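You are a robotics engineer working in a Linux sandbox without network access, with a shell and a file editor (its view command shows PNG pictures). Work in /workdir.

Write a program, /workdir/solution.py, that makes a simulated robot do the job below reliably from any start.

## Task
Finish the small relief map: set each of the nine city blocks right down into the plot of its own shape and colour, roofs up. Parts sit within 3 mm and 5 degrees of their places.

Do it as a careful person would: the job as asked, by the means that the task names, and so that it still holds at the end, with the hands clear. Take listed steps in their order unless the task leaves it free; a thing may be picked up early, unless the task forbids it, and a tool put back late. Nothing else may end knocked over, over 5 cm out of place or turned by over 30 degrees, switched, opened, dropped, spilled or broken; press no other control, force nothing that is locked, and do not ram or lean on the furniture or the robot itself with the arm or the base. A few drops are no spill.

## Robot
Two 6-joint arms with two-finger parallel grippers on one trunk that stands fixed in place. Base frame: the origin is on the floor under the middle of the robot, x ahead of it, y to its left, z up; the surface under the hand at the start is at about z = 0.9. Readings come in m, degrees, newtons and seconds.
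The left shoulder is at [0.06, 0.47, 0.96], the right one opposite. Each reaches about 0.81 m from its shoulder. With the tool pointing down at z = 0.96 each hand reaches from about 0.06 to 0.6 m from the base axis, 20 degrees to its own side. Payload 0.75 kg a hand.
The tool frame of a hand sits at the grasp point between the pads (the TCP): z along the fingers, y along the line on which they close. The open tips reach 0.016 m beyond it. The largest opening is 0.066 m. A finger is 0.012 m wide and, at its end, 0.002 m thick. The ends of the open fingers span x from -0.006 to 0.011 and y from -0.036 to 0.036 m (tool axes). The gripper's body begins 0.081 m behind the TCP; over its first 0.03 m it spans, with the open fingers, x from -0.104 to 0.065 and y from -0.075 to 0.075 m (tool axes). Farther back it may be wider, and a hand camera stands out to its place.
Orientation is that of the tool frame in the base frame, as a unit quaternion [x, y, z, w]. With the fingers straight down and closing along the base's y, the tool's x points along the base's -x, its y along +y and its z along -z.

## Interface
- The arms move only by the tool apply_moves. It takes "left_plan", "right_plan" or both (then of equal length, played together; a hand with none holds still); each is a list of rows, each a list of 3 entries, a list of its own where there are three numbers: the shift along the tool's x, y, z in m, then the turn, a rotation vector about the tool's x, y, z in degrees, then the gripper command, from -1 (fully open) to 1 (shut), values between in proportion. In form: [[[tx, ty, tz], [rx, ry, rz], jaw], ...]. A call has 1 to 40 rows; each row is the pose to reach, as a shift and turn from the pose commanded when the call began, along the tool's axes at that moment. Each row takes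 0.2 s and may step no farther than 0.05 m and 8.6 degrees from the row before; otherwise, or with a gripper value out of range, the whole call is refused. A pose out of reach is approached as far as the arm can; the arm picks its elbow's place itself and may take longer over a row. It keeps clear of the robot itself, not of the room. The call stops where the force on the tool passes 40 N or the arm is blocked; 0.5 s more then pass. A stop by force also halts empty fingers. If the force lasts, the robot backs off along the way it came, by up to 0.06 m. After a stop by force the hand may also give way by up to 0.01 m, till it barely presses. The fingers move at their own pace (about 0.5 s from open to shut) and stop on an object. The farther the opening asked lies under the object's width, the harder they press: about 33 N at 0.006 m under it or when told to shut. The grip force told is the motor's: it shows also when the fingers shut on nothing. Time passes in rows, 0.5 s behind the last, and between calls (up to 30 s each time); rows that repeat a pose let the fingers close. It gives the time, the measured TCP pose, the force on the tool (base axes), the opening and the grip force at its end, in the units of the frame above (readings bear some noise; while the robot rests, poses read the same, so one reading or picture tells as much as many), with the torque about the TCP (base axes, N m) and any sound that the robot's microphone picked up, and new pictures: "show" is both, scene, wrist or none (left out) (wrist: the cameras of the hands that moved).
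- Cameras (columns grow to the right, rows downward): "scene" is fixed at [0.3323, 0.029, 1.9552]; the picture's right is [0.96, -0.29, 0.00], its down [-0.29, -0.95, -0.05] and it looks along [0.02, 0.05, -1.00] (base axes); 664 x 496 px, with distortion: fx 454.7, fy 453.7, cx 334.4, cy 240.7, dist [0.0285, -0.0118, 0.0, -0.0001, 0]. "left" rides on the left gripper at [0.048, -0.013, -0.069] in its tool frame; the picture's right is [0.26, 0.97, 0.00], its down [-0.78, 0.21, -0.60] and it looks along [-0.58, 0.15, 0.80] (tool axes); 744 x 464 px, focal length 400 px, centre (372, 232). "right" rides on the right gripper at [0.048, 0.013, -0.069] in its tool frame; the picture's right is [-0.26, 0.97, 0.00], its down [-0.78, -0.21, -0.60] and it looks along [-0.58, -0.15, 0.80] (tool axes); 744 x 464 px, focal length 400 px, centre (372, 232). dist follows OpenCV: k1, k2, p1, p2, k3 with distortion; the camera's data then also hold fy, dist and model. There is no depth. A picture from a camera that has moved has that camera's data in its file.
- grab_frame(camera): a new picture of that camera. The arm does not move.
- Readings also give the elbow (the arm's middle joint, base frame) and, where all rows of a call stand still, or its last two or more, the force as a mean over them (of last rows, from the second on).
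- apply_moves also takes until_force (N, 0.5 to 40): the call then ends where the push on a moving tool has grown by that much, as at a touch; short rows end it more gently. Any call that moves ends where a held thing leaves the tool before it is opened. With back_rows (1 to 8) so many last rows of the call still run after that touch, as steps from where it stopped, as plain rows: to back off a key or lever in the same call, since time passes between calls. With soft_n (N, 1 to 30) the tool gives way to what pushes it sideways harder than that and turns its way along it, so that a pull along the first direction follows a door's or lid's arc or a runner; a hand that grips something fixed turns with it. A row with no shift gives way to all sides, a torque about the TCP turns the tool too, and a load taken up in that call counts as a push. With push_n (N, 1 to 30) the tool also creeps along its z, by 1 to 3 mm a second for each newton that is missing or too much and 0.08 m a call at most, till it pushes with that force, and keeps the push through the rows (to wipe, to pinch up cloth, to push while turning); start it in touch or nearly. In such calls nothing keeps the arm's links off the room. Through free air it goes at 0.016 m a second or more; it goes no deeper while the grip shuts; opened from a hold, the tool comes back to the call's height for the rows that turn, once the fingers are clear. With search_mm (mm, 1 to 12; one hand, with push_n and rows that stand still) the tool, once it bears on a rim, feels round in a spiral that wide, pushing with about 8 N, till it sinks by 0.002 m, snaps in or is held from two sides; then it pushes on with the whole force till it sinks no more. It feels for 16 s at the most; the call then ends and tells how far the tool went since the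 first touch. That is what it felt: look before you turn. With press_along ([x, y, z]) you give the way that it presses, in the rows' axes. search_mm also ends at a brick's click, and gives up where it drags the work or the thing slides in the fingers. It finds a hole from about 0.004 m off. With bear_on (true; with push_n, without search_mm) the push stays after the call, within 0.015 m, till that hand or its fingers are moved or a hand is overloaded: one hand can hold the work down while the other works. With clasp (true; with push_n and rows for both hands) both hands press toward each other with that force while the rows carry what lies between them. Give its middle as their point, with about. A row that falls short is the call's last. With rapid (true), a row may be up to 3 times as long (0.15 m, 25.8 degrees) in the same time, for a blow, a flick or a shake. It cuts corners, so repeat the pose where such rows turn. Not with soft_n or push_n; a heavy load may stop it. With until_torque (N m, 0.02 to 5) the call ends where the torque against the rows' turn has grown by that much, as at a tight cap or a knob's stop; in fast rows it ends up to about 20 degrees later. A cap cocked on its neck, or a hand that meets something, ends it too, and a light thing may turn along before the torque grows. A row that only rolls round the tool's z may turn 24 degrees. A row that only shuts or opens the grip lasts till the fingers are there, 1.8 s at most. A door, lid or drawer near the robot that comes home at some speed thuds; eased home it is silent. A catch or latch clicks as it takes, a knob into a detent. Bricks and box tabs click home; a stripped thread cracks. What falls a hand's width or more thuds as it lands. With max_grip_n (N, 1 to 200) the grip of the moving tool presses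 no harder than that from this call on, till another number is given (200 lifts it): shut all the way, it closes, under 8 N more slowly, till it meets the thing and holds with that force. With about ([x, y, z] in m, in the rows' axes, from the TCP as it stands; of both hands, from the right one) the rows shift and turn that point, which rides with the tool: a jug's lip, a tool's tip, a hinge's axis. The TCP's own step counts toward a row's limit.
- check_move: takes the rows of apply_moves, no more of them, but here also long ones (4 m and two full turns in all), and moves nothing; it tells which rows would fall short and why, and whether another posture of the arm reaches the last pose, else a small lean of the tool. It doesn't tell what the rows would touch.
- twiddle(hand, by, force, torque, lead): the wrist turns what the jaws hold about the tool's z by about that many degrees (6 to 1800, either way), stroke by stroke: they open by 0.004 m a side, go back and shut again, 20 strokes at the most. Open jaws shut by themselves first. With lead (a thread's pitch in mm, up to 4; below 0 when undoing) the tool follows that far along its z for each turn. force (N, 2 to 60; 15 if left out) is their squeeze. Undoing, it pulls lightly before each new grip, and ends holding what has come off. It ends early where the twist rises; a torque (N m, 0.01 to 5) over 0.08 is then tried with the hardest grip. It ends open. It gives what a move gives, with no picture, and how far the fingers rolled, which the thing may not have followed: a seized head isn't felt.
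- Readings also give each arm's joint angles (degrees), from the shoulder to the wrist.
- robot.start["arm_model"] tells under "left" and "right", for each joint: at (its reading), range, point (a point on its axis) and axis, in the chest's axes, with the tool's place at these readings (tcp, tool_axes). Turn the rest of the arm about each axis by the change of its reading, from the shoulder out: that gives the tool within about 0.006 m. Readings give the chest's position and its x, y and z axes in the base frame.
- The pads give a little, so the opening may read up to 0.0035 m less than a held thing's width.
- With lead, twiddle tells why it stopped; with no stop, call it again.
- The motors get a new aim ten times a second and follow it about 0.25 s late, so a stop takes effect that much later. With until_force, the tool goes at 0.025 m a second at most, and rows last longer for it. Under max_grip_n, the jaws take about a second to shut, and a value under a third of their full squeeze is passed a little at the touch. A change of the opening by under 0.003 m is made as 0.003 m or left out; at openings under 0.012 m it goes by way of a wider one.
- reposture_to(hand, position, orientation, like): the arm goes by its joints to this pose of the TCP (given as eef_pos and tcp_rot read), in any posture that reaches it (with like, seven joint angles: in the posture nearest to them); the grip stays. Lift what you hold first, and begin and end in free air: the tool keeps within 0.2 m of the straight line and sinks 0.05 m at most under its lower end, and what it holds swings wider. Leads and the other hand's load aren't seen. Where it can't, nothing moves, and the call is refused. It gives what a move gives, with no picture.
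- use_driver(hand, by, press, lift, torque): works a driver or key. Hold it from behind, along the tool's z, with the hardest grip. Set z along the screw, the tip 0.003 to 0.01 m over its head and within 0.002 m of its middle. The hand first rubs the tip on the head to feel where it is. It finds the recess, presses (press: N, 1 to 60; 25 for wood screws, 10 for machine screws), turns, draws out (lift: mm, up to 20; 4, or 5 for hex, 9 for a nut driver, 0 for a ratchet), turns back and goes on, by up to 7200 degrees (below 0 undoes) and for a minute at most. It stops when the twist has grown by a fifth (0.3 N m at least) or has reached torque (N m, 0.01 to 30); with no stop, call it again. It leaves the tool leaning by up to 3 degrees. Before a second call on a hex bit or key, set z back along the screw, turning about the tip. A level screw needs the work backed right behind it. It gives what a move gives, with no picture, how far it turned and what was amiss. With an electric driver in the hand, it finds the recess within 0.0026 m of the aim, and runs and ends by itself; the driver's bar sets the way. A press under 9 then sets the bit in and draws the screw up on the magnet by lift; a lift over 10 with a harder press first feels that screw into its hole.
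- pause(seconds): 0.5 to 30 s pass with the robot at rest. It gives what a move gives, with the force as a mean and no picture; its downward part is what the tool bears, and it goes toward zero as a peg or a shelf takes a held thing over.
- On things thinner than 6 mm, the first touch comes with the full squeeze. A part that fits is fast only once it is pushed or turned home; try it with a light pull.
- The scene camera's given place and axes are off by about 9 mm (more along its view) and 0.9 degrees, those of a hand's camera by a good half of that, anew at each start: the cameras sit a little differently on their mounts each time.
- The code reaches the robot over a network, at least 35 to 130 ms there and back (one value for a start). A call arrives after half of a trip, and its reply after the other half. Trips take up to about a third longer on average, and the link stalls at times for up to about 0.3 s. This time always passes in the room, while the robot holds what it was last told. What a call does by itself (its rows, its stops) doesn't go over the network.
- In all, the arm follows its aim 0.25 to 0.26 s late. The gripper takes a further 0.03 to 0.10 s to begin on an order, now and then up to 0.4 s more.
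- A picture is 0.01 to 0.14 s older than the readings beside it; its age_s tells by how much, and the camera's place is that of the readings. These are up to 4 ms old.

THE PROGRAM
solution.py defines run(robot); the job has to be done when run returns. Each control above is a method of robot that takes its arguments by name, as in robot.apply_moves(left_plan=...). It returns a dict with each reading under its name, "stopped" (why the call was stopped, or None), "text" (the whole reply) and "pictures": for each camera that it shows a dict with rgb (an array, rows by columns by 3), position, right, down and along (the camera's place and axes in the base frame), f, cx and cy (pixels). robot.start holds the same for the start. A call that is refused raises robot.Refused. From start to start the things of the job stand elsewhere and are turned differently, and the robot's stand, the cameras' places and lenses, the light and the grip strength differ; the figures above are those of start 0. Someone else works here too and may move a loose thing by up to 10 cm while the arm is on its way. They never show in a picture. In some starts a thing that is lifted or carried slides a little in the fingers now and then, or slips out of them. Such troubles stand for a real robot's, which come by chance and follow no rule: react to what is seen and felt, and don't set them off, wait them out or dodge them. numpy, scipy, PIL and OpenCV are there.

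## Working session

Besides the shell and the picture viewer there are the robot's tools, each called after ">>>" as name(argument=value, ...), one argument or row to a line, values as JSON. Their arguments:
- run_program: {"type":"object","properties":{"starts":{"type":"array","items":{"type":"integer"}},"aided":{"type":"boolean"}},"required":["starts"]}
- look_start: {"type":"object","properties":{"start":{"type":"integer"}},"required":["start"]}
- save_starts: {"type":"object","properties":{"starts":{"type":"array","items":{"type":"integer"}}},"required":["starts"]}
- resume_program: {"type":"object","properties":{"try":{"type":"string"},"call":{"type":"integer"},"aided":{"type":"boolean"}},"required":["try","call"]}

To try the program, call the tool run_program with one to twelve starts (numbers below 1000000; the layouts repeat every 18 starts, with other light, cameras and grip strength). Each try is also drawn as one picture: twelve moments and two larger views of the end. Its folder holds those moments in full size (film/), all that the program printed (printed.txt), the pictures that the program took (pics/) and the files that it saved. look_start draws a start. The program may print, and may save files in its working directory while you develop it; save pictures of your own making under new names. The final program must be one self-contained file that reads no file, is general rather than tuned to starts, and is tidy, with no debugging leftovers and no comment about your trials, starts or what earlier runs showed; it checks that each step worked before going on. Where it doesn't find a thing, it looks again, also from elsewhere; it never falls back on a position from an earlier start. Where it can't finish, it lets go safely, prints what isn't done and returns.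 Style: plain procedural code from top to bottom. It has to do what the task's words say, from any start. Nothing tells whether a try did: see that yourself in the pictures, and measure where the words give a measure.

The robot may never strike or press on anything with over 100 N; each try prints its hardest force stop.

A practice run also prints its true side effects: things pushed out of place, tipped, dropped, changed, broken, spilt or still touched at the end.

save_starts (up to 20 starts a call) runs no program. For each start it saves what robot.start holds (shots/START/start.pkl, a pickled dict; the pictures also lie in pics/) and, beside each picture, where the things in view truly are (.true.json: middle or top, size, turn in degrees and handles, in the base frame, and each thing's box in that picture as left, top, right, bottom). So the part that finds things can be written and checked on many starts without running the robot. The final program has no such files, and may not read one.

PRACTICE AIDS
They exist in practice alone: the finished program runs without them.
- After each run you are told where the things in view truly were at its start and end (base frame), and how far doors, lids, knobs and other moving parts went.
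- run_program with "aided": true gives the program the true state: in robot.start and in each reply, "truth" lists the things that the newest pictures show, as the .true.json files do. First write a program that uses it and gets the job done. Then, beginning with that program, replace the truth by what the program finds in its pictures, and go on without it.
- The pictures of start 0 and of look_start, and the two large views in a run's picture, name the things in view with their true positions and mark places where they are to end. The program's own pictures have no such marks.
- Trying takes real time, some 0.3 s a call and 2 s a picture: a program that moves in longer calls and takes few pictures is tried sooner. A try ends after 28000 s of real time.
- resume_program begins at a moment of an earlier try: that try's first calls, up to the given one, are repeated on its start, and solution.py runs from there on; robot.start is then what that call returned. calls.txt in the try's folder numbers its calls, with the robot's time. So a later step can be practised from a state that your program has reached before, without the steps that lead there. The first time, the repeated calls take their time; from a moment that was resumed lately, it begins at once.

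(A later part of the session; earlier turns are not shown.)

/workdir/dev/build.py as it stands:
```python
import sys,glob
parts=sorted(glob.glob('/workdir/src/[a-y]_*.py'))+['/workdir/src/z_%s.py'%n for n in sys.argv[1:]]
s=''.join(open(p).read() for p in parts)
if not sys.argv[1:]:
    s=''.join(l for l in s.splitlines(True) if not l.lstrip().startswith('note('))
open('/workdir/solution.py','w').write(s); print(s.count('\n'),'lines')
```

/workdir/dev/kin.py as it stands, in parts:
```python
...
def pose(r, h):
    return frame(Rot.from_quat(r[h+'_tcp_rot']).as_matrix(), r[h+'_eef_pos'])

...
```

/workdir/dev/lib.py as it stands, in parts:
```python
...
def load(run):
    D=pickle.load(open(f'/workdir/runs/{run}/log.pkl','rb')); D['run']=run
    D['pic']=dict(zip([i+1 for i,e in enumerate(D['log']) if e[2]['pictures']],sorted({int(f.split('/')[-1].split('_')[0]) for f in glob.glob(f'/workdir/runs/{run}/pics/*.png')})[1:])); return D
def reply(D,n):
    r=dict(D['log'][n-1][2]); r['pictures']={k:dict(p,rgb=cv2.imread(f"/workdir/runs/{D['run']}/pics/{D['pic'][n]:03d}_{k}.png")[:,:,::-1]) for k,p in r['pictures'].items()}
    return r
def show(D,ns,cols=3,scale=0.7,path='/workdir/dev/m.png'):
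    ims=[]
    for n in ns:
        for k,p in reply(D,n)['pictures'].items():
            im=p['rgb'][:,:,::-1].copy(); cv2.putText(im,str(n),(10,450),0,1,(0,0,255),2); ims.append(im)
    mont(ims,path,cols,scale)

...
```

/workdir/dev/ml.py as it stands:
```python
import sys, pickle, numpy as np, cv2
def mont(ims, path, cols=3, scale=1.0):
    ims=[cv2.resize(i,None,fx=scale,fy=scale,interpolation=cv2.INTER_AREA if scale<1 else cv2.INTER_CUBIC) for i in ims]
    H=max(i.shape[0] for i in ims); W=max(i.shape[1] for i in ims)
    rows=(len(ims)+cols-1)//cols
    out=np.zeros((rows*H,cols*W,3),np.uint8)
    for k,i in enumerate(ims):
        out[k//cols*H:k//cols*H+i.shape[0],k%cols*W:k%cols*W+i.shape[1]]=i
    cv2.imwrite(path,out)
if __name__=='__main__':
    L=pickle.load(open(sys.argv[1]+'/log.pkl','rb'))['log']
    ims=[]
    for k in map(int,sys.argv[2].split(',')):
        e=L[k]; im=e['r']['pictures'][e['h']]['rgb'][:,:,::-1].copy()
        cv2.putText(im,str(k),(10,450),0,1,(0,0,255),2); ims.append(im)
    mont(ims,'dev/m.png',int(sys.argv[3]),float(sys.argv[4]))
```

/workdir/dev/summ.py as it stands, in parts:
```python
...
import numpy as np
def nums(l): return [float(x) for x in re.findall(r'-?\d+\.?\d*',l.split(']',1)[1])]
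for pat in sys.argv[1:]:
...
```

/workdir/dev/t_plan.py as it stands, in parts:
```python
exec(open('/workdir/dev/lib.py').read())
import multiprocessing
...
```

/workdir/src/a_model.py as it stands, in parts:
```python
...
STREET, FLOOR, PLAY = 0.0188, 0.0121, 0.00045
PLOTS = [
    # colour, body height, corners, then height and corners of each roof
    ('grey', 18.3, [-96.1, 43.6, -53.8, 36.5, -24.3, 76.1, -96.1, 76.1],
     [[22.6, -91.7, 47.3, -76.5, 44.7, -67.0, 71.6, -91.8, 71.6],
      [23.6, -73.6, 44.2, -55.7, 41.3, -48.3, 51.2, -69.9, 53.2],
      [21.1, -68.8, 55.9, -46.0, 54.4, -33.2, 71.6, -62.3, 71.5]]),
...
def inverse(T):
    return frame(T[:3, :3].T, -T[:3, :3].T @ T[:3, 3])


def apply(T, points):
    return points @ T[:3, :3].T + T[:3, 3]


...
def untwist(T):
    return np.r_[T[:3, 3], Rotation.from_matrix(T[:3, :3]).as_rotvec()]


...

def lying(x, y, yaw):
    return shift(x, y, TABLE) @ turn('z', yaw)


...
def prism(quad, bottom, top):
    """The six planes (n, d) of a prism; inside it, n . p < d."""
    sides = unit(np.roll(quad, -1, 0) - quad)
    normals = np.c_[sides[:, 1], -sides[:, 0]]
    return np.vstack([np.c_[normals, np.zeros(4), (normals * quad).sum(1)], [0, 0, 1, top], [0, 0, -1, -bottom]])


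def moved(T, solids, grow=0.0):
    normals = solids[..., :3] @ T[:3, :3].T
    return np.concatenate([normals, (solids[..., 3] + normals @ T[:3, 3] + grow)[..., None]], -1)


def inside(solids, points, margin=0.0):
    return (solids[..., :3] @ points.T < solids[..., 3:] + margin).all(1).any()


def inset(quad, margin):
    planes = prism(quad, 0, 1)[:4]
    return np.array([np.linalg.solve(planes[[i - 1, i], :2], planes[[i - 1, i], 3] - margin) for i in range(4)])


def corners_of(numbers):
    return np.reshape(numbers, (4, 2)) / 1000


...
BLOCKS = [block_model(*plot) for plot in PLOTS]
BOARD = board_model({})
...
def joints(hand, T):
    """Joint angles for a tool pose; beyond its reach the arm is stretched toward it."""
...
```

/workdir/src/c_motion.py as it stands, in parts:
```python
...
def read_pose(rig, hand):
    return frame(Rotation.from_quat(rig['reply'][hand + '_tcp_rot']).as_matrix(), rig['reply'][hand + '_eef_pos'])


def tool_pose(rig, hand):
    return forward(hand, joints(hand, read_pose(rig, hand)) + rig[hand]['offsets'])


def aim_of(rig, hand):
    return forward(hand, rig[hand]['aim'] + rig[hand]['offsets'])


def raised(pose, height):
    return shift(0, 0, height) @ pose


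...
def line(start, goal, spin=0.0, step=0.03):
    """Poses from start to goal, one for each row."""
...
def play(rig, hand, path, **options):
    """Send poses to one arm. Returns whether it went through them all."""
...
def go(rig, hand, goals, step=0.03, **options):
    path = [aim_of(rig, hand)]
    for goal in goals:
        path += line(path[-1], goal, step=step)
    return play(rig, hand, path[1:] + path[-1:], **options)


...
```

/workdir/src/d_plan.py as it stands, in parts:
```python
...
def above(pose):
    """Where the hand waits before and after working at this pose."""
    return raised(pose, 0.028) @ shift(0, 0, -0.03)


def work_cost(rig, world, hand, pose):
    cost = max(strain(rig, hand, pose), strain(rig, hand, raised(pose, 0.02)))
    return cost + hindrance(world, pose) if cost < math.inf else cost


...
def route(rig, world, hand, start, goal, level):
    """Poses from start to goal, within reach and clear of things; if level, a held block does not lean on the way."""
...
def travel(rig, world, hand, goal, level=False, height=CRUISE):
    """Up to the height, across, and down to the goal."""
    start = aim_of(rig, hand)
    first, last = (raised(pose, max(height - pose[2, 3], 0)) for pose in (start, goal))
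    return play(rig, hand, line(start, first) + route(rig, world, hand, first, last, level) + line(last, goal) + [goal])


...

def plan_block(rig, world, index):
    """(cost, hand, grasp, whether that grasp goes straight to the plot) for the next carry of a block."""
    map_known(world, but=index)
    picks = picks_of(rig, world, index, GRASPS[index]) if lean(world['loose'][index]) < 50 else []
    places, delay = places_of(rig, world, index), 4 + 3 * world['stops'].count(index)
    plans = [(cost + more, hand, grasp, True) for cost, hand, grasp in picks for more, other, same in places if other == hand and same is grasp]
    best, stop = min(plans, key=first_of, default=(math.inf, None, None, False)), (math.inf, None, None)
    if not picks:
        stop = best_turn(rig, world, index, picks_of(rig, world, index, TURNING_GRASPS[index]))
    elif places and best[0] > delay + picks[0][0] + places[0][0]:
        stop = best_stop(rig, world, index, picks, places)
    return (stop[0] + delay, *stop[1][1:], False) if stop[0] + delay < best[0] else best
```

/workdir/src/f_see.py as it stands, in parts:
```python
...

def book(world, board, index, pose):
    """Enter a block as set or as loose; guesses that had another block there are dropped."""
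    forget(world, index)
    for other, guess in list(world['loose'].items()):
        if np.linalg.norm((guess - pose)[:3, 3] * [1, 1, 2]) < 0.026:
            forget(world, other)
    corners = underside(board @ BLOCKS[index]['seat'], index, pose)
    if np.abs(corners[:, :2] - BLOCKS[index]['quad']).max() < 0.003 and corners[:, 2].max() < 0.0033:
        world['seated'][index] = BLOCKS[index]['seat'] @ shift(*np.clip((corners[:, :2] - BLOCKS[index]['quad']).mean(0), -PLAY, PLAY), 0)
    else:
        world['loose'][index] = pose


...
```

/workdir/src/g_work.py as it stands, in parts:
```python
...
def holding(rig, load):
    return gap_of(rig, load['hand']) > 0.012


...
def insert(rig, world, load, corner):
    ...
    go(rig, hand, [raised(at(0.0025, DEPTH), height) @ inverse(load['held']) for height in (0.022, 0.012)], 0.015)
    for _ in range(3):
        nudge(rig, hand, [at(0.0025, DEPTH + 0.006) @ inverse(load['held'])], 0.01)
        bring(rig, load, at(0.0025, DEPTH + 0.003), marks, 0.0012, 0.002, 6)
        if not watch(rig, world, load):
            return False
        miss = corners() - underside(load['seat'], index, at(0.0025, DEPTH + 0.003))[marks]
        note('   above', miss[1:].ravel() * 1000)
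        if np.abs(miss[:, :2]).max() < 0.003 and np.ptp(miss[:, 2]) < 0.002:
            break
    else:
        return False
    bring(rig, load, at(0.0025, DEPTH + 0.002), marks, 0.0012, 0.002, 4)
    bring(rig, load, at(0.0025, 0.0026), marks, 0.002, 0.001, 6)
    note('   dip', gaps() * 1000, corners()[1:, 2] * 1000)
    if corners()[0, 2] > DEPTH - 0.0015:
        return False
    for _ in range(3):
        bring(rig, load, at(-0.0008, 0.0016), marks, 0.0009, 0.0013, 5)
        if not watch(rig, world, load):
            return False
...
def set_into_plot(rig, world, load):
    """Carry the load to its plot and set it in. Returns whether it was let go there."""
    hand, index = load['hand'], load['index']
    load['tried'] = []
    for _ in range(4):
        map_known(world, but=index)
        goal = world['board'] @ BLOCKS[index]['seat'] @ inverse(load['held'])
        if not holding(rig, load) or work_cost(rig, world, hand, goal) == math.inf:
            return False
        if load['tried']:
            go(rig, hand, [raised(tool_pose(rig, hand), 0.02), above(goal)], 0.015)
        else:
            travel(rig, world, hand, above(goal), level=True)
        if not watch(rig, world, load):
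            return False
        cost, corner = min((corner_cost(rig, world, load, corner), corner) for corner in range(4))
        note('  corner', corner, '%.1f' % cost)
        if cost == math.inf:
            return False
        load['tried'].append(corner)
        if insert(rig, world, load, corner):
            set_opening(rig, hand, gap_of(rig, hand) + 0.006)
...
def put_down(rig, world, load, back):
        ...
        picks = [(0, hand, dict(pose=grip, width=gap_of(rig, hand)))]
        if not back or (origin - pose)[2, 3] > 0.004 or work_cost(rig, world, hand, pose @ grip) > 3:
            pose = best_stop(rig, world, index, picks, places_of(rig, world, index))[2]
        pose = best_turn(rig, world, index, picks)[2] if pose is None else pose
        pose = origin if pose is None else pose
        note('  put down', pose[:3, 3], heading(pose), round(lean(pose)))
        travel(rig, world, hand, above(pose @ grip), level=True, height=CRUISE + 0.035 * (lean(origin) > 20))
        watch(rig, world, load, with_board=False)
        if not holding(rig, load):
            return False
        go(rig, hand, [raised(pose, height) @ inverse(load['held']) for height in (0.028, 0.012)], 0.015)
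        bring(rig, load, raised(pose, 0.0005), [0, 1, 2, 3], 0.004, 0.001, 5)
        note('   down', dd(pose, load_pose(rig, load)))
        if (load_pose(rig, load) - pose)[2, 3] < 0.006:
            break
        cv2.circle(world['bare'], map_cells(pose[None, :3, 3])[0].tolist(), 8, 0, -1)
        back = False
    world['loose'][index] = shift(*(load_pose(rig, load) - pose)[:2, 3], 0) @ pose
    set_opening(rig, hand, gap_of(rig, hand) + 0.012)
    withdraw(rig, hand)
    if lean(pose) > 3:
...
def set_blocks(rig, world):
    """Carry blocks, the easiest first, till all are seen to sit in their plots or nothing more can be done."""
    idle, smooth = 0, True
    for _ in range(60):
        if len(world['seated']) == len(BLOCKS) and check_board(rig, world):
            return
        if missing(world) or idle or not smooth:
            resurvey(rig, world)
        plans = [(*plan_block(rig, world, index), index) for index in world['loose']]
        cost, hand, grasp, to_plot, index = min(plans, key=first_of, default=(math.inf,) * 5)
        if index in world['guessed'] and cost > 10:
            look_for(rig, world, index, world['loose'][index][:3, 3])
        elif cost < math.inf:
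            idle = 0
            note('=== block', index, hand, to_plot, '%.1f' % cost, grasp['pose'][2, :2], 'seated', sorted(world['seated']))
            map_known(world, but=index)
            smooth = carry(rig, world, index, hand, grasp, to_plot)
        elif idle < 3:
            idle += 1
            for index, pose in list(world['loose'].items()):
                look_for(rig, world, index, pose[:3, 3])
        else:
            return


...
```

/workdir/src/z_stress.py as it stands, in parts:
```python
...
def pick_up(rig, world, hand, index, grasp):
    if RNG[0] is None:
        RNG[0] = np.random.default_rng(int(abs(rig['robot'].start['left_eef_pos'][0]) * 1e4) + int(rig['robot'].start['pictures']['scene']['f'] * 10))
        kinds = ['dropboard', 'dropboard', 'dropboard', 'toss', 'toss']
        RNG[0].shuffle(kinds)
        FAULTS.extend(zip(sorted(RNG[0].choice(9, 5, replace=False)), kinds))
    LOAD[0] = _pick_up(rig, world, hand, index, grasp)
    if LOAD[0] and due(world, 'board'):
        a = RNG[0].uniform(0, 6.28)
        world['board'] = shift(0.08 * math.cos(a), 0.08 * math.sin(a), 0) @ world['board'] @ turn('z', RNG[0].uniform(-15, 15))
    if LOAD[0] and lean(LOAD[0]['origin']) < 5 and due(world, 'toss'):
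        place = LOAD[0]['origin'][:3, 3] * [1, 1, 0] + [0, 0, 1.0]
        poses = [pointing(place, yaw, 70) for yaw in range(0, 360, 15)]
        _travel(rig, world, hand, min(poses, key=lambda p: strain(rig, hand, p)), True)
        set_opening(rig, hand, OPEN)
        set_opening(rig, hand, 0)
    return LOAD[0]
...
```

```bash
cd /workdir && python dev/build.py dev && cp solution.py dev/sol_v4.py; python dev/summ.py 014 | sed -E 's/array//g; s/ +/ /g; s/<[0-9]+ LOST[^>]*>/LOST/g' | cut -c1-520 | awk 'length>52 || /#####/' | head -90
```

```text
1521 lines
##### 014_start0
 <sb 0.99> calib 0.6730553274430292 1 <sb 0.99> <28 scene block 6 1.09 [ 0.44 -0.28] 114.740> <28 scene block 7 1.06 [0.5 0.23] 134.86713> <28 scene block 4 1.01 [ 0.34 -0.28] -7.3230>
 [28] b8 r plot 0.0: <36 FAULT toss> LOST <47 hunt 4 0.97 L0> <47 FALLEN [8.0, 0.91, 0.3, -0.21, 0.92, 178.0]> <sb 0.99>
 [49] b3 l plot 0.0: <51 block [3.0, 0.27, -10.97, 7.88, -0.09, 0.02, 0.02, -3.32]> <53 hunt 3 0.98 L1> <sb 0.99>
 [126] b4 r plot 0.6: c2 <139 FAULT dropboard> LOST <145 hunt 4 0.96 L5> <sb 0.84>
 [182] b5 l plot 0.6: c0 <195 FAULT dropboard> LOST <200 hunt 5 0.89 L1> <sb 0.75>
 [240] b6 r plot 1.1: <249 FAULT toss> LOST <258 FALLEN [6.0, 0.88, 0.41, -0.23, 0.92, 90.0]> <sb 0.74>
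 [412] b8 r STOP 19.0: putdown(L76) <432 FALLEN [8.0, 0.93, 0.47, -0.21, 0.93, 91.0]>
 [446] b0 l plot 0.9: c2 <465 FAULT dropboard> LOST <470 hunt 0 0.87 L17> <sb 0.70>
 [506] b8 r STOP 10.7: <508 !! None []> <517 held [0.93, -6.79, -0.75, -2.08, -0.57, 0.33, -0.38]> putdown(L21) <526 hunt 8 0.92 L1>
##### 014_start12
 [58] b0 r plot 0.0: <72 FAULT toss> LOST <78 hunt 2 0.94 L0> <81 hunt 2 0.88 L1> <81 FALLEN [0.0, 0.98, 0.44, -0.43, 0.92, 176.0]> <sb 0.88>
 [112] b2 r plot 1.4: c3 <124 FAULT dropboard> LOST <129 hunt 2 0.91 L0> <129 hunt 7 0.98 L0> <sb 0.77>
 [221] b1 r plot 0.4: c0 <232 FAULT dropboard> LOST <237 hunt 1 0.75 L11> <240 FALLEN [1.0, 0.74, 0.48, -0.06, 0.93, 178.0]> <242 hunt 1 0.91 L19> <sb 0.76>
 [244] b1 r plot 0.8: <256 held [0.87, 2.7, -1.46, -0.06, -0.53, 0.92, -0.1]> c1 a i s d R
 [276] b5 l STOP 4.7: putdown <288 held [0.92, -3.37, 0.27, 0.13, 1.25, -0.86, 0.11]>
 [342] b7 l STOP 5.0: <353 FAULT toss> LOST <361 hunt 7 0.89 L0> <sb 0.72>
 [383] b7 r plot 0.2: <391 width [0.0, 43.4]> <397 hunt 7 0.92 L2> <sb 0.71>
 [399] b7 r plot 1.2: <412 at grasp [2.21, 1.38, -0.61, -0.73, 0.52, 0.02, 0.016]> <418 held [0.86, 6.46, 0.05, -0.61, -1.29, 7.6, -0.5]> c1 a a i s s d~ d R![0.62, 0.05, 1.7, -0.91, 0.31, 0.08]
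 [512] b0 r STOP 20.5: putdown(L67) <532 FALLEN [0.0, 0.91, 0.45, -0.29, 0.92, 89.0]>
 [532] b0 r STOP 12.5: putdown(L10) <552 hunt 0 0.96 L0>
 [552] b0 r plot 0.0: c2 <562 FAULT dropboard> LOST <568 hunt 0 0.95 L12> <sb 0.67>
 [570] b0 r plot 0.4: <582 held [0.77, 5.16, -0.19, -0.63, 0.56, 0.51, 0.16]> c2 a a i s d d R
##### 014_start3
 [30] b8 r plot 0.0: <37 FAULT toss> LOST <46 FALLEN [8.0, 0.98, 0.33, -0.36, 0.92, 179.0]> <sb 0.98>
 [49] b2 r plot 0.0: <51 block [2.0, 0.16, 11.85, -10.97, 0.04, 0.0, -0.0, 9.04]> <53 hunt 2 0.96 L0> <53 hunt 6 0.91 L1> <sb 0.99>
 [83] b0 r plot 0.0: c2 <96 FAULT dropboard> LOST <101 hunt 0 0.9 L2> <sb 0.88>
 [129] b0 r plot 0.1: <138 at grasp [-0.99, -0.94, -5.5, -0.93, -0.62, 0.15, 0.016]> <142 hunt 0 0.89 L1> <sb 0.85>
 [144] b1 r plot 0.1: c1 <166 h0.46> <168 h0.69> c0 <177 held [0.73, -3.73, -0.02, 4.06, 0.83, 27.51, 0.08]> a <181 h0.49> putdown <182 !! None []> <183 h0.69> <185 !! None []> <sb 0.85>
 [191] b0 r plot 0.0: <193 block [0.0, 0.33, 3.4, -2.99, 0.49, -0.18, 0.13, -9.97]> <195 hunt 1 0.92 L0> <198 hunt 0 0.93 L1> <198 hunt 1 0.92 L1> <sb 0.84>
 [200] b1 r plot 0.0: c1 <219 held [0.89, -3.1, -0.27, 2.51, -0.7, 18.42, 0.41]> a <226 held [0.82, -3.11, 0.14, 2.51, 0.95, 19.0, 0.51]> a <232 h0.57> putdown(L7) <234 held [0.8, -1.46, -0.64, 7.75, -5.43, 18.14, 3.1]> <235 !! stopped in row 9 (right hand): the force on the tool passed its limit at 42 N (the readings are from after > putdown(L24) <245 hunt 1 0.97 L1> <245 hunt 6 0.86 L1> <sb 0.86>
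 [247] b1 r plot 0.1: c1 <265 held [0.84, -4.03, -0.4, 2.38, -0.83, 19.54, 0.35]> a <273 held [0.87, -3.45, 0.13, 2.09, 0.61, 18.41, 0.73]> a <281 held [0.73, -2.73, 0.16, 2.4, 0.77, 17.1, 1.58]> a putdown(L16) <290 hunt 1 0.89 L3> <290 hunt 6 0.97 L1> <sb 0.85>
 [292] b1 r plot 0.1: c1 <305 h0.68> a <308 h0.69> a i <316 h0.68> s <320 h0.68> s <322 h0.69> s <326 h0.69> d c2 a i s s <346 h0.68> d R
 [349] b0 r plot 0.2: <351 block [0.0, 0.35, -7.15, -0.45, 0.69, -0.03, -0.04, 15.18]> <353 hunt 0 0.86 L1> <sb 0.81>
 [380] b6 r plot 1.2: c2 <391 FAULT dropboard> LOST <396 hunt 6 0.89 L1> <sb 0.81>
 [474] b3 l STOP 4.3: <488 FAULT toss> LOST <497 FALLEN [3.0, 0.97, 0.27, 0.14, 0.93, 179.0]> <sb 0.74>
 [554] b8 r STOP 18.7: <556 block [8.0, 0.59, -5.86, -8.1, -0.92, -0.04, -0.71, 4.28]> <560 FALLEN [8.0, 0.92, 0.32, -0.37, 0.93, 177.0]> <sb 0.74>
 [562] b8 r STOP 18.9: putdown(L77) <572 h0.69> <583 FALLEN [8.0, 0.82, 0.46, -0.31, 0.93, 91.0]>
 [583] b8 r STOP 9.4: putdown(L18) <603 hunt 8 0.96 L0>
 [603] b8 r plot 0.0: c2 <613 FAULT dropboard> LOST <618 hunt 8 0.82 L8> <sb 0.71>
 [653] b3 r STOP 20.0: putdown(L76) <680 FALLEN [3.0, 0.78, 0.46, -0.31, 0.93, 90.0]>
 [680] b3 r STOP 10.4: putdown(L19) <704 hunt 3 0.96 L0>
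##### 014_start7
 [61] b2 r plot 0.0: c3 <73 FAULT dropboard> LOST <78 hunt 2 0.89 L1> <sb 0.89>
 [113] b0 r plot 0.0: c2 <126 FAULT dropboard> LOST <132 hunt 0 0.8 L12> <sb 0.82>
 [134] b4 r plot 0.0: c2 <153 held [0.9, 3.5, 0.15, 3.62, 1.1, -26.06, -0.32]> a <161 held [0.85, 2.59, 0.02, 2.67, 0.3, -19.61, -0.06]> a <164 held [0.82, 0.54, -0.2, 0.33, -0.38, -6.26, 0.15]> a putdown(L22) <174 hunt 4 0.88 L0> <sb 0.84>
 [176] b2 r plot 0.0: <178 block [2.0, 0.97, 9.61, -6.96, -0.13, -0.21, -0.43, -0.9]> c3 a i s d d c2 a i s d R
 [224] b4 r plot 0.0: c2 <235 FAULT dropboard> LOST <240 hunt 4 0.94 L1> <sb 0.77>
 [268] b1 r plot 0.2: c1 <287 held [0.77, -3.64, 0.23, 2.43, 1.26, 15.74, 0.86]> a <293 held [0.73, -2.55, 0.23, 3.13, 0.65, 10.15, -0.19]> a a i s d R
 [314] b0 r plot 0.5: <316 block [0.0, 0.44, -12.75, 12.64, -0.24, 0.8, -0.42, -0.81]> <319 hunt 0 0.88 L3> <sb 0.75>
 [321] b0 r plot 0.2: <328 FAULT toss> LOST <335 hunt 0 0.9 L0> <sb 0.78>
 [370] b3 r plot 1.8: <386 held [0.87, 0.21, -7.74, -7.43, -18.88, -2.3, -0.37]> c3 a i s d d R
 [414] b0 r plot 3.9: <425 FAULT toss> LOST <432 hunt 0 0.89 L0> <sb 0.75>
```

```bash
cd /workdir && cat > dev/t2.py <<'E'
exec(open('/workdir/dev/lib.py').read())
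import re
ims=[]
for run,ns in (('014_start3',(166,219,234,236)),('014_start12',(385,395,401,418)),('014_start7',(153,287,386,316))):
    D=load(run)
    for n in ns:
        n=min(k for k in D['views'] if k>=n)
        for k,p in reply(D,n)['pictures'].items():
            im=p['rgb'][:,:,::-1].copy(); cv2.putText(im,run+' %d'%n,(10,450),0,1,(0,0,255),2); ims.append(im)
mont(ims,'dev/m.png',4,0.56)
for f in sorted(glob.glob('runs/012*/notes.txt')+glob.glob('runs/014*/notes.txt')):
    L=[[float(x) for x in re.findall(r'-?\d+\.?\d*',l.split('lead')[1])] for l in open(f) if ' lead ' in l]
    print(f[5:16],' '.join('%.0f'%np.linalg.norm(v[:3]) for v in L),'| rot max %.1f'%max(np.linalg.norm(v[3:]) for v in L))
E
python dev/t2.py; sed -n '/^\[383\]/,/^\[397\]/p' runs/014_start12/notes.txt | cut -c1-150 | head -12
```

```text
012_start16 6 8 4 10 5 2 3 6 17 5 19 | rot max 2.5
012_start17 3 8 4 5 3 8 6 1 4 7 3 4 | rot max 1.3
012_start29 9 5 2 6 5 3 1 5 5 | rot max 1.5
012_start5/ 5 8 4 3 6 5 3 10 3 10 5 | rot max 1.7
014_start0/ 6 3 4 2 5 3 3 10 5 6 4 6 3 7 5 5 8 5 6 8 6 3 | rot max 1.5
014_start12 4 6 3 5 1 7 6 5 4 5 7 2 8 5 4 7 4 4 3 3 3 | rot max 1.4
014_start3/ 2 3 6 4 5 4 4 5 5 5 4 6 5 9 5 9 4 3 9 3 3 5 6 5 11 4 7 | rot max 1.4
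014_start7/ 6 5 9 7 5 2 6 3 3 2 5 3 7 7 2 5 3 3 | rot max 1.4
[383] === block 7 right True 0.2 [0.34 0.  ] seated [1, 2, 3, 4, 5, 8]
[387]     block 7 0.99 [ 0.19 -1.14  0.09 -0.11  0.05 -0.08]
[387]    lead [ 2.39  1.28 -4.32 -0.34  0.77 -0.05]
[390]    at grasp [ 0.77 -0.18 -0.38  0.2   0.29 -0.14] 0.016
[391]    width 0.0 43.4
[397]     hunt 0 0.41 (array([0.36, 0.11, 0.9 ]), 2)
```

View /workdir/dev/m.png

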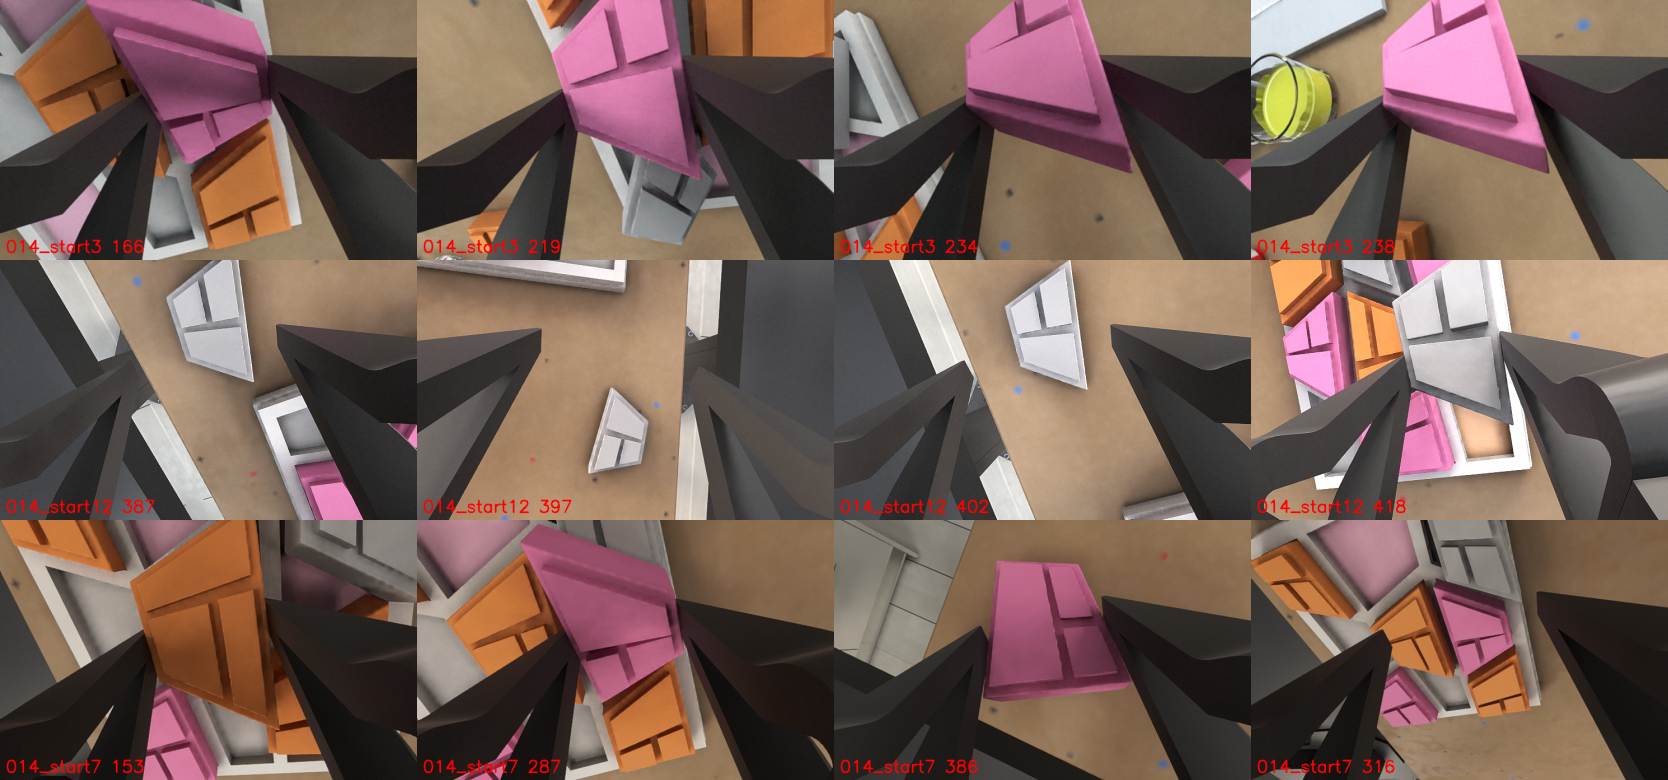

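```bash
cd /workdir && python - <<'E'
def sub(path, old, new):
    s=open(path).read()
    assert s.count(old)==1, (path, old, s.count(old))
    open(path,'w').write(s.replace(old,new))
A,P,S,G='src/a_model.py','src/d_plan.py','src/f_see.py','src/g_work.py'
sub(A,"def lying(x, y, yaw):",'''def angle_between(first, second):
    return math.degrees(np.linalg.norm(untwist(inverse(first) @ second)[3:]))


def lying(x, y, yaw):''')
sub(P,'''    """Up to the height, across, and down to the goal."""
    start = aim_of(rig, hand)
    first, last = (raised(pose, max(height - pose[2, 3], 0)) for pose in (start, goal))
    return play(rig, hand, line(start, first) + route(rig, world, hand, first, last, level) + line(last, goal) + [goal])
''','''    """Up to the height, across, and down to the goal. Later moves count from where the arm has come to rest."""
    for _ in range(2):
        start = aim_of(rig, hand)
        first, last = (raised(pose, max(height - pose[2, 3], 0)) for pose in (start, goal))
        arrived = play(rig, hand, line(start, first) + route(rig, world, hand, first, last, level) + line(last, goal) + [goal])
        rig[hand]['aim'] = joints(hand, read_pose(rig, hand))
        if arrived or rig['reply']['stopped']:
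            break
''')
sub(P,'''def plan_block(rig, world, index):''','''def lies_over(world, index, outline):
    """Whether a loose block reaches over this part of the board."""
    space = moved(world['board'], prism(outline, FLOOR, 0.2)[None])
    return inside(space, apply(world['loose'][index], np.r_[BLOCKS[index]['edges'][:, 0], BLOCKS[index]['patch']]))


def plan_block(rig, world, index):''')
sub(P,'''    plans = [(cost + more, hand, grasp, True) for cost, hand, grasp in picks for more, other, same in places if other == hand and same is grasp]
''','''    covered = any(lies_over(world, other, inset(corners_of(PLOTS[index][2]), -0.006)) for other in world['loose'] if other != index)
    plans = [(cost + more, hand, grasp, True) for cost, hand, grasp in picks for more, other, same in places
             if other == hand and same is grasp and not covered]
''')
sub(G,'''    """Carry blocks, the easiest first, till all are seen to sit in their plots or nothing more can be done."""''',
'''    """Carry blocks till all are seen to sit in their plots or nothing more can be done.
    Those that lie loose on the board come first, then the easiest."""''')
sub(G,"min(plans, key=first_of, default=(math.inf,) * 5)","min(plans, default=(math.inf,) * 5,\n                                                key=lambda plan: plan[0] - 30 * lies_over(world, plan[4], BOARD['quad']))")
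sub(G,'''    load['tried'] = []
''','''    load['tried'], first_hold = [], load['held']
''')
sub(G,'''        if not holding(rig, load) or work_cost(rig, world, hand, goal) == math.inf:
            return False
        if load['tried']:
            go(rig, hand, [raised(tool_pose(rig, hand), 0.02), above(goal)], 0.015)
        else:
            travel(rig, world, hand, above(goal), level=True)
        if not watch''','''        if not holding(rig, load) or angle_between(first_hold, load['held']) > 22 or work_cost(rig, world, hand, goal) == math.inf:
            return False
        travel(rig, world, hand, above(goal), level=True)
        if not watch''')
sub(G,'''                book(world, board, index, pose)
            return True
''','''                book(world, board, index, pose)
            return True
        go(rig, hand, [raised(tool_pose(rig, hand), 0.025)], 0.015)
''')
sub(G,'''        if np.abs(miss[:, :2]).max() < 0.003 and np.ptp(miss[:, 2]) < 0.002:
            break
''','''        if np.abs(miss[:, :2]).max() < 0.003 and np.ptp(miss[:, 2]) < 0.002:
            break
        if np.ptp(miss[:, 2]) > 0.012:
            return False
''')
sub(G,'''        if not holding(rig, load):
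            return False
        go(rig, hand, [raised(pose, height)''','''        if not holding(rig, load):
            return False
        if angle_between(inverse(grip), load['held']) > 6:
            continue
        go(rig, hand, [raised(pose, height)''')
sub('src/z_stress.py',"""['dropboard', 'dropboard', 'dropboard', 'toss', 'toss']""","""['dropboard', 'dropboard', 'dropboard', 'perch', 'board', 'toss']""")
E
python dev/build.py dev stress && python -c "import solution"
```

```text
1590 lines
```

>>> run_program(
  starts=[3,9,15,2],
)

```text
start 3: the program ran to its end; ended at 1165 s after 562 calls; force stops 0; side effects: none; picture: runs/015_start3/film.png
truly, at the start (base frame, m): small map board middle [0.409, -0.138, 0.909], turned -174.0 degrees; orange city block middle [0.552, -0.323, 0.912], turned 82.0 degrees; grey city block middle [0.435, 0.035, 0.913], turned -78.0 degrees; pink city block middle [0.329, -0.318, 0.912], turned 167.0 degrees; pink city block middle [0.308, 0.108, 0.912], turned 63.0 degrees; orange city block middle [0.325, -0.438, 0.912], turned -2.0 degrees; grey city block middle [0.502, 0.054, 0.913], turned -89.0 degrees; grey city block middle [0.433, -0.456, 0.912], turned 89.0 degrees; pink city block middle [0.319, 0.018, 0.913], turned 169.0 degrees; orange city block middle [0.452, -0.313, 0.912], turned -18.0 degrees; water glass middle [0.674, -0.195, 0.98], turned -90.0 degrees
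truly, at the end (base frame, m): small map board middle [0.411, -0.139, 0.909], turned -173.0 degrees; orange city block middle [0.47, -0.076, 0.924], turned -174.0 degrees; grey city block middle [0.413, -0.085, 0.925], turned -173.0 degrees; pink city block middle [0.347, -0.098, 0.924], turned -173.0 degrees; pink city block middle [0.475, -0.132, 0.924], turned -173.0 degrees; orange city block middle [0.413, -0.14, 0.924], turned -173.0 degrees; grey city block middle [0.351, -0.146, 0.925], turned -173.0 degrees; grey city block middle [0.476, -0.188, 0.924], turned -173.0 degrees; pink city block middle [0.418, -0.19, 0.925], turned -173.0 degrees; orange city block middle [0.357, -0.196, 0.924], turned -173.0 degrees
All nine blocks sit in their plots.

start 9: the program ran to its end; ended at 966 s after 436 calls; force stops 0; side effects: none; picture: runs/015_start9/film.png
truly, at the start (base frame, m): small map board middle [0.452, 0.038, 0.909], turned -89.0 degrees; orange city block middle [0.647, -0.162, 0.912], turned 71.0 degrees; grey city block middle [0.546, 0.232, 0.913], turned -1.0 degrees; pink city block middle [0.426, -0.136, 0.912], turned -159.0 degrees; pink city block middle [0.416, 0.33, 0.912], turned 84.0 degrees; orange city block middle [0.425, -0.237, 0.912], turned -7.0 degrees; grey city block middle [0.531, 0.318, 0.913], turned 65.0 degrees; grey city block middle [0.522, -0.275, 0.912], turned 67.0 degrees; pink city block middle [0.42, 0.222, 0.913], turned 41.0 degrees; orange city block middle [0.597, -0.065, 0.912], turned -6.0 degrees
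truly, at the end (base frame, m): small map board middle [0.458, 0.042, 0.909], turned -90.0 degrees; orange city block middle [0.403, 0.109, 0.924], turned -90.0 degrees; grey city block middle [0.405, 0.049, 0.925], turned -90.0 degrees; pink city block middle [0.41, -0.017, 0.924], turned -90.0 degrees; pink city block middle [0.459, 0.108, 0.924], turned -90.0 degrees; orange city block middle [0.459, 0.045, 0.924], turned -90.0 degrees; grey city block middle [0.458, -0.018, 0.925], turned -89.0 degrees; grey city block middle [0.515, 0.101, 0.924], turned -90.0 degrees; pink city block middle [0.511, 0.044, 0.925], turned -90.0 degrees; orange city block middle [0.597, -0.065, 0.912], turned -6.0 degrees
Not set: orange block 3.

start 15: the program ran to its end; ended at 1135 s after 586 calls; force stops 0; side effects: none; picture: runs/015_start15/film.png
truly, at the start (base frame, m): small map board middle [0.473, -0.141, 0.909], turned 88.0 degrees; orange city block middle [0.67, -0.325, 0.912], turned 102.0 degrees; grey city block middle [0.578, 0.021, 0.913], turned 18.0 degrees; pink city block middle [0.43, -0.329, 0.912], turned -176.0 degrees; pink city block middle [0.412, 0.151, 0.912], turned 85.0 degrees; orange city block middle [0.417, -0.473, 0.912], turned -10.0 degrees; grey city block middle [0.555, 0.129, 0.913], turned -137.0 degrees; grey city block middle [0.522, -0.465, 0.912], turned 100.0 degrees; pink city block middle [0.404, 0.051, 0.913], turned -166.0 degrees; orange city block middle [0.581, -0.326, 0.912], turned 36.0 degrees
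truly, at the end (base frame, m): small map board middle [0.449, -0.138, 0.909], turned 85.0 degrees; orange city block middle [0.499, -0.208, 0.924], turned 85.0 degrees; grey city block middle [0.502, -0.15, 0.925], turned 85.0 degrees; pink city block middle [0.503, -0.083, 0.924], turned 85.0 degrees; pink city block middle [0.442, -0.204, 0.924], turned 85.0 degrees; orange city block middle [0.448, -0.141, 0.924], turned 85.0 degrees; grey city block middle [0.455, -0.079, 0.925], turned 85.0 degrees; grey city block middle [0.388, -0.192, 0.924], turned 85.0 degrees; pink city block middle [0.397, -0.136, 0.925], turned 85.0 degrees; orange city block middle [0.405, -0.074, 0.924], turned 85.0 degrees
All nine blocks sit in their plots.

start 2: the program ran to its end; ended at 1946 s after 680 calls; force stops 0; side effects: none; picture: runs/015_start2/film.png
truly, at the start (base frame, m): small map board middle [0.401, -0.159, 0.909], turned -91.0 degrees; orange city block middle [0.481, -0.477, 0.912], turned 102.0 degrees; grey city block middle [0.493, 0.023, 0.913], turned -31.0 degrees; pink city block middle [0.328, -0.343, 0.912], turned -165.0 degrees; pink city block middle [0.318, 0.15, 0.912], turned -7.0 degrees; orange city block middle [0.314, -0.443, 0.912], turned -1.0 degrees; grey city block middle [0.469, 0.121, 0.913], turned 147.0 degrees; grey city block middle [0.406, -0.443, 0.912], turned 93.0 degrees; pink city block middle [0.311, 0.037, 0.913], turned -99.0 degrees; orange city block middle [0.473, -0.342, 0.912], turned 8.0 degrees; water glass middle [0.674, -0.195, 0.98], turned -90.0 degrees
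truly, at the end (base frame, m): small map board middle [0.4, -0.161, 0.909], turned -92.0 degrees; orange city block middle [0.348, -0.091, 0.924], turned -93.0 degrees; grey city block middle [0.348, -0.15, 0.925], turned -92.0 degrees; pink city block middle [0.349, -0.217, 0.924], turned -92.0 degrees; pink city block middle [0.404, -0.096, 0.924], turned -92.0 degrees; orange city block middle [0.402, -0.158, 0.924], turned -92.0 degrees; grey city block middle [0.397, -0.22, 0.925], turned -92.0 degrees; grey city block middle [0.459, -0.104, 0.924], turned -92.0 degrees; pink city block middle [0.452, -0.161, 0.925], turned -93.0 degrees; orange city block middle [0.448, -0.223, 0.924], turned -93.0 degrees
All nine blocks sit in their plots.
```

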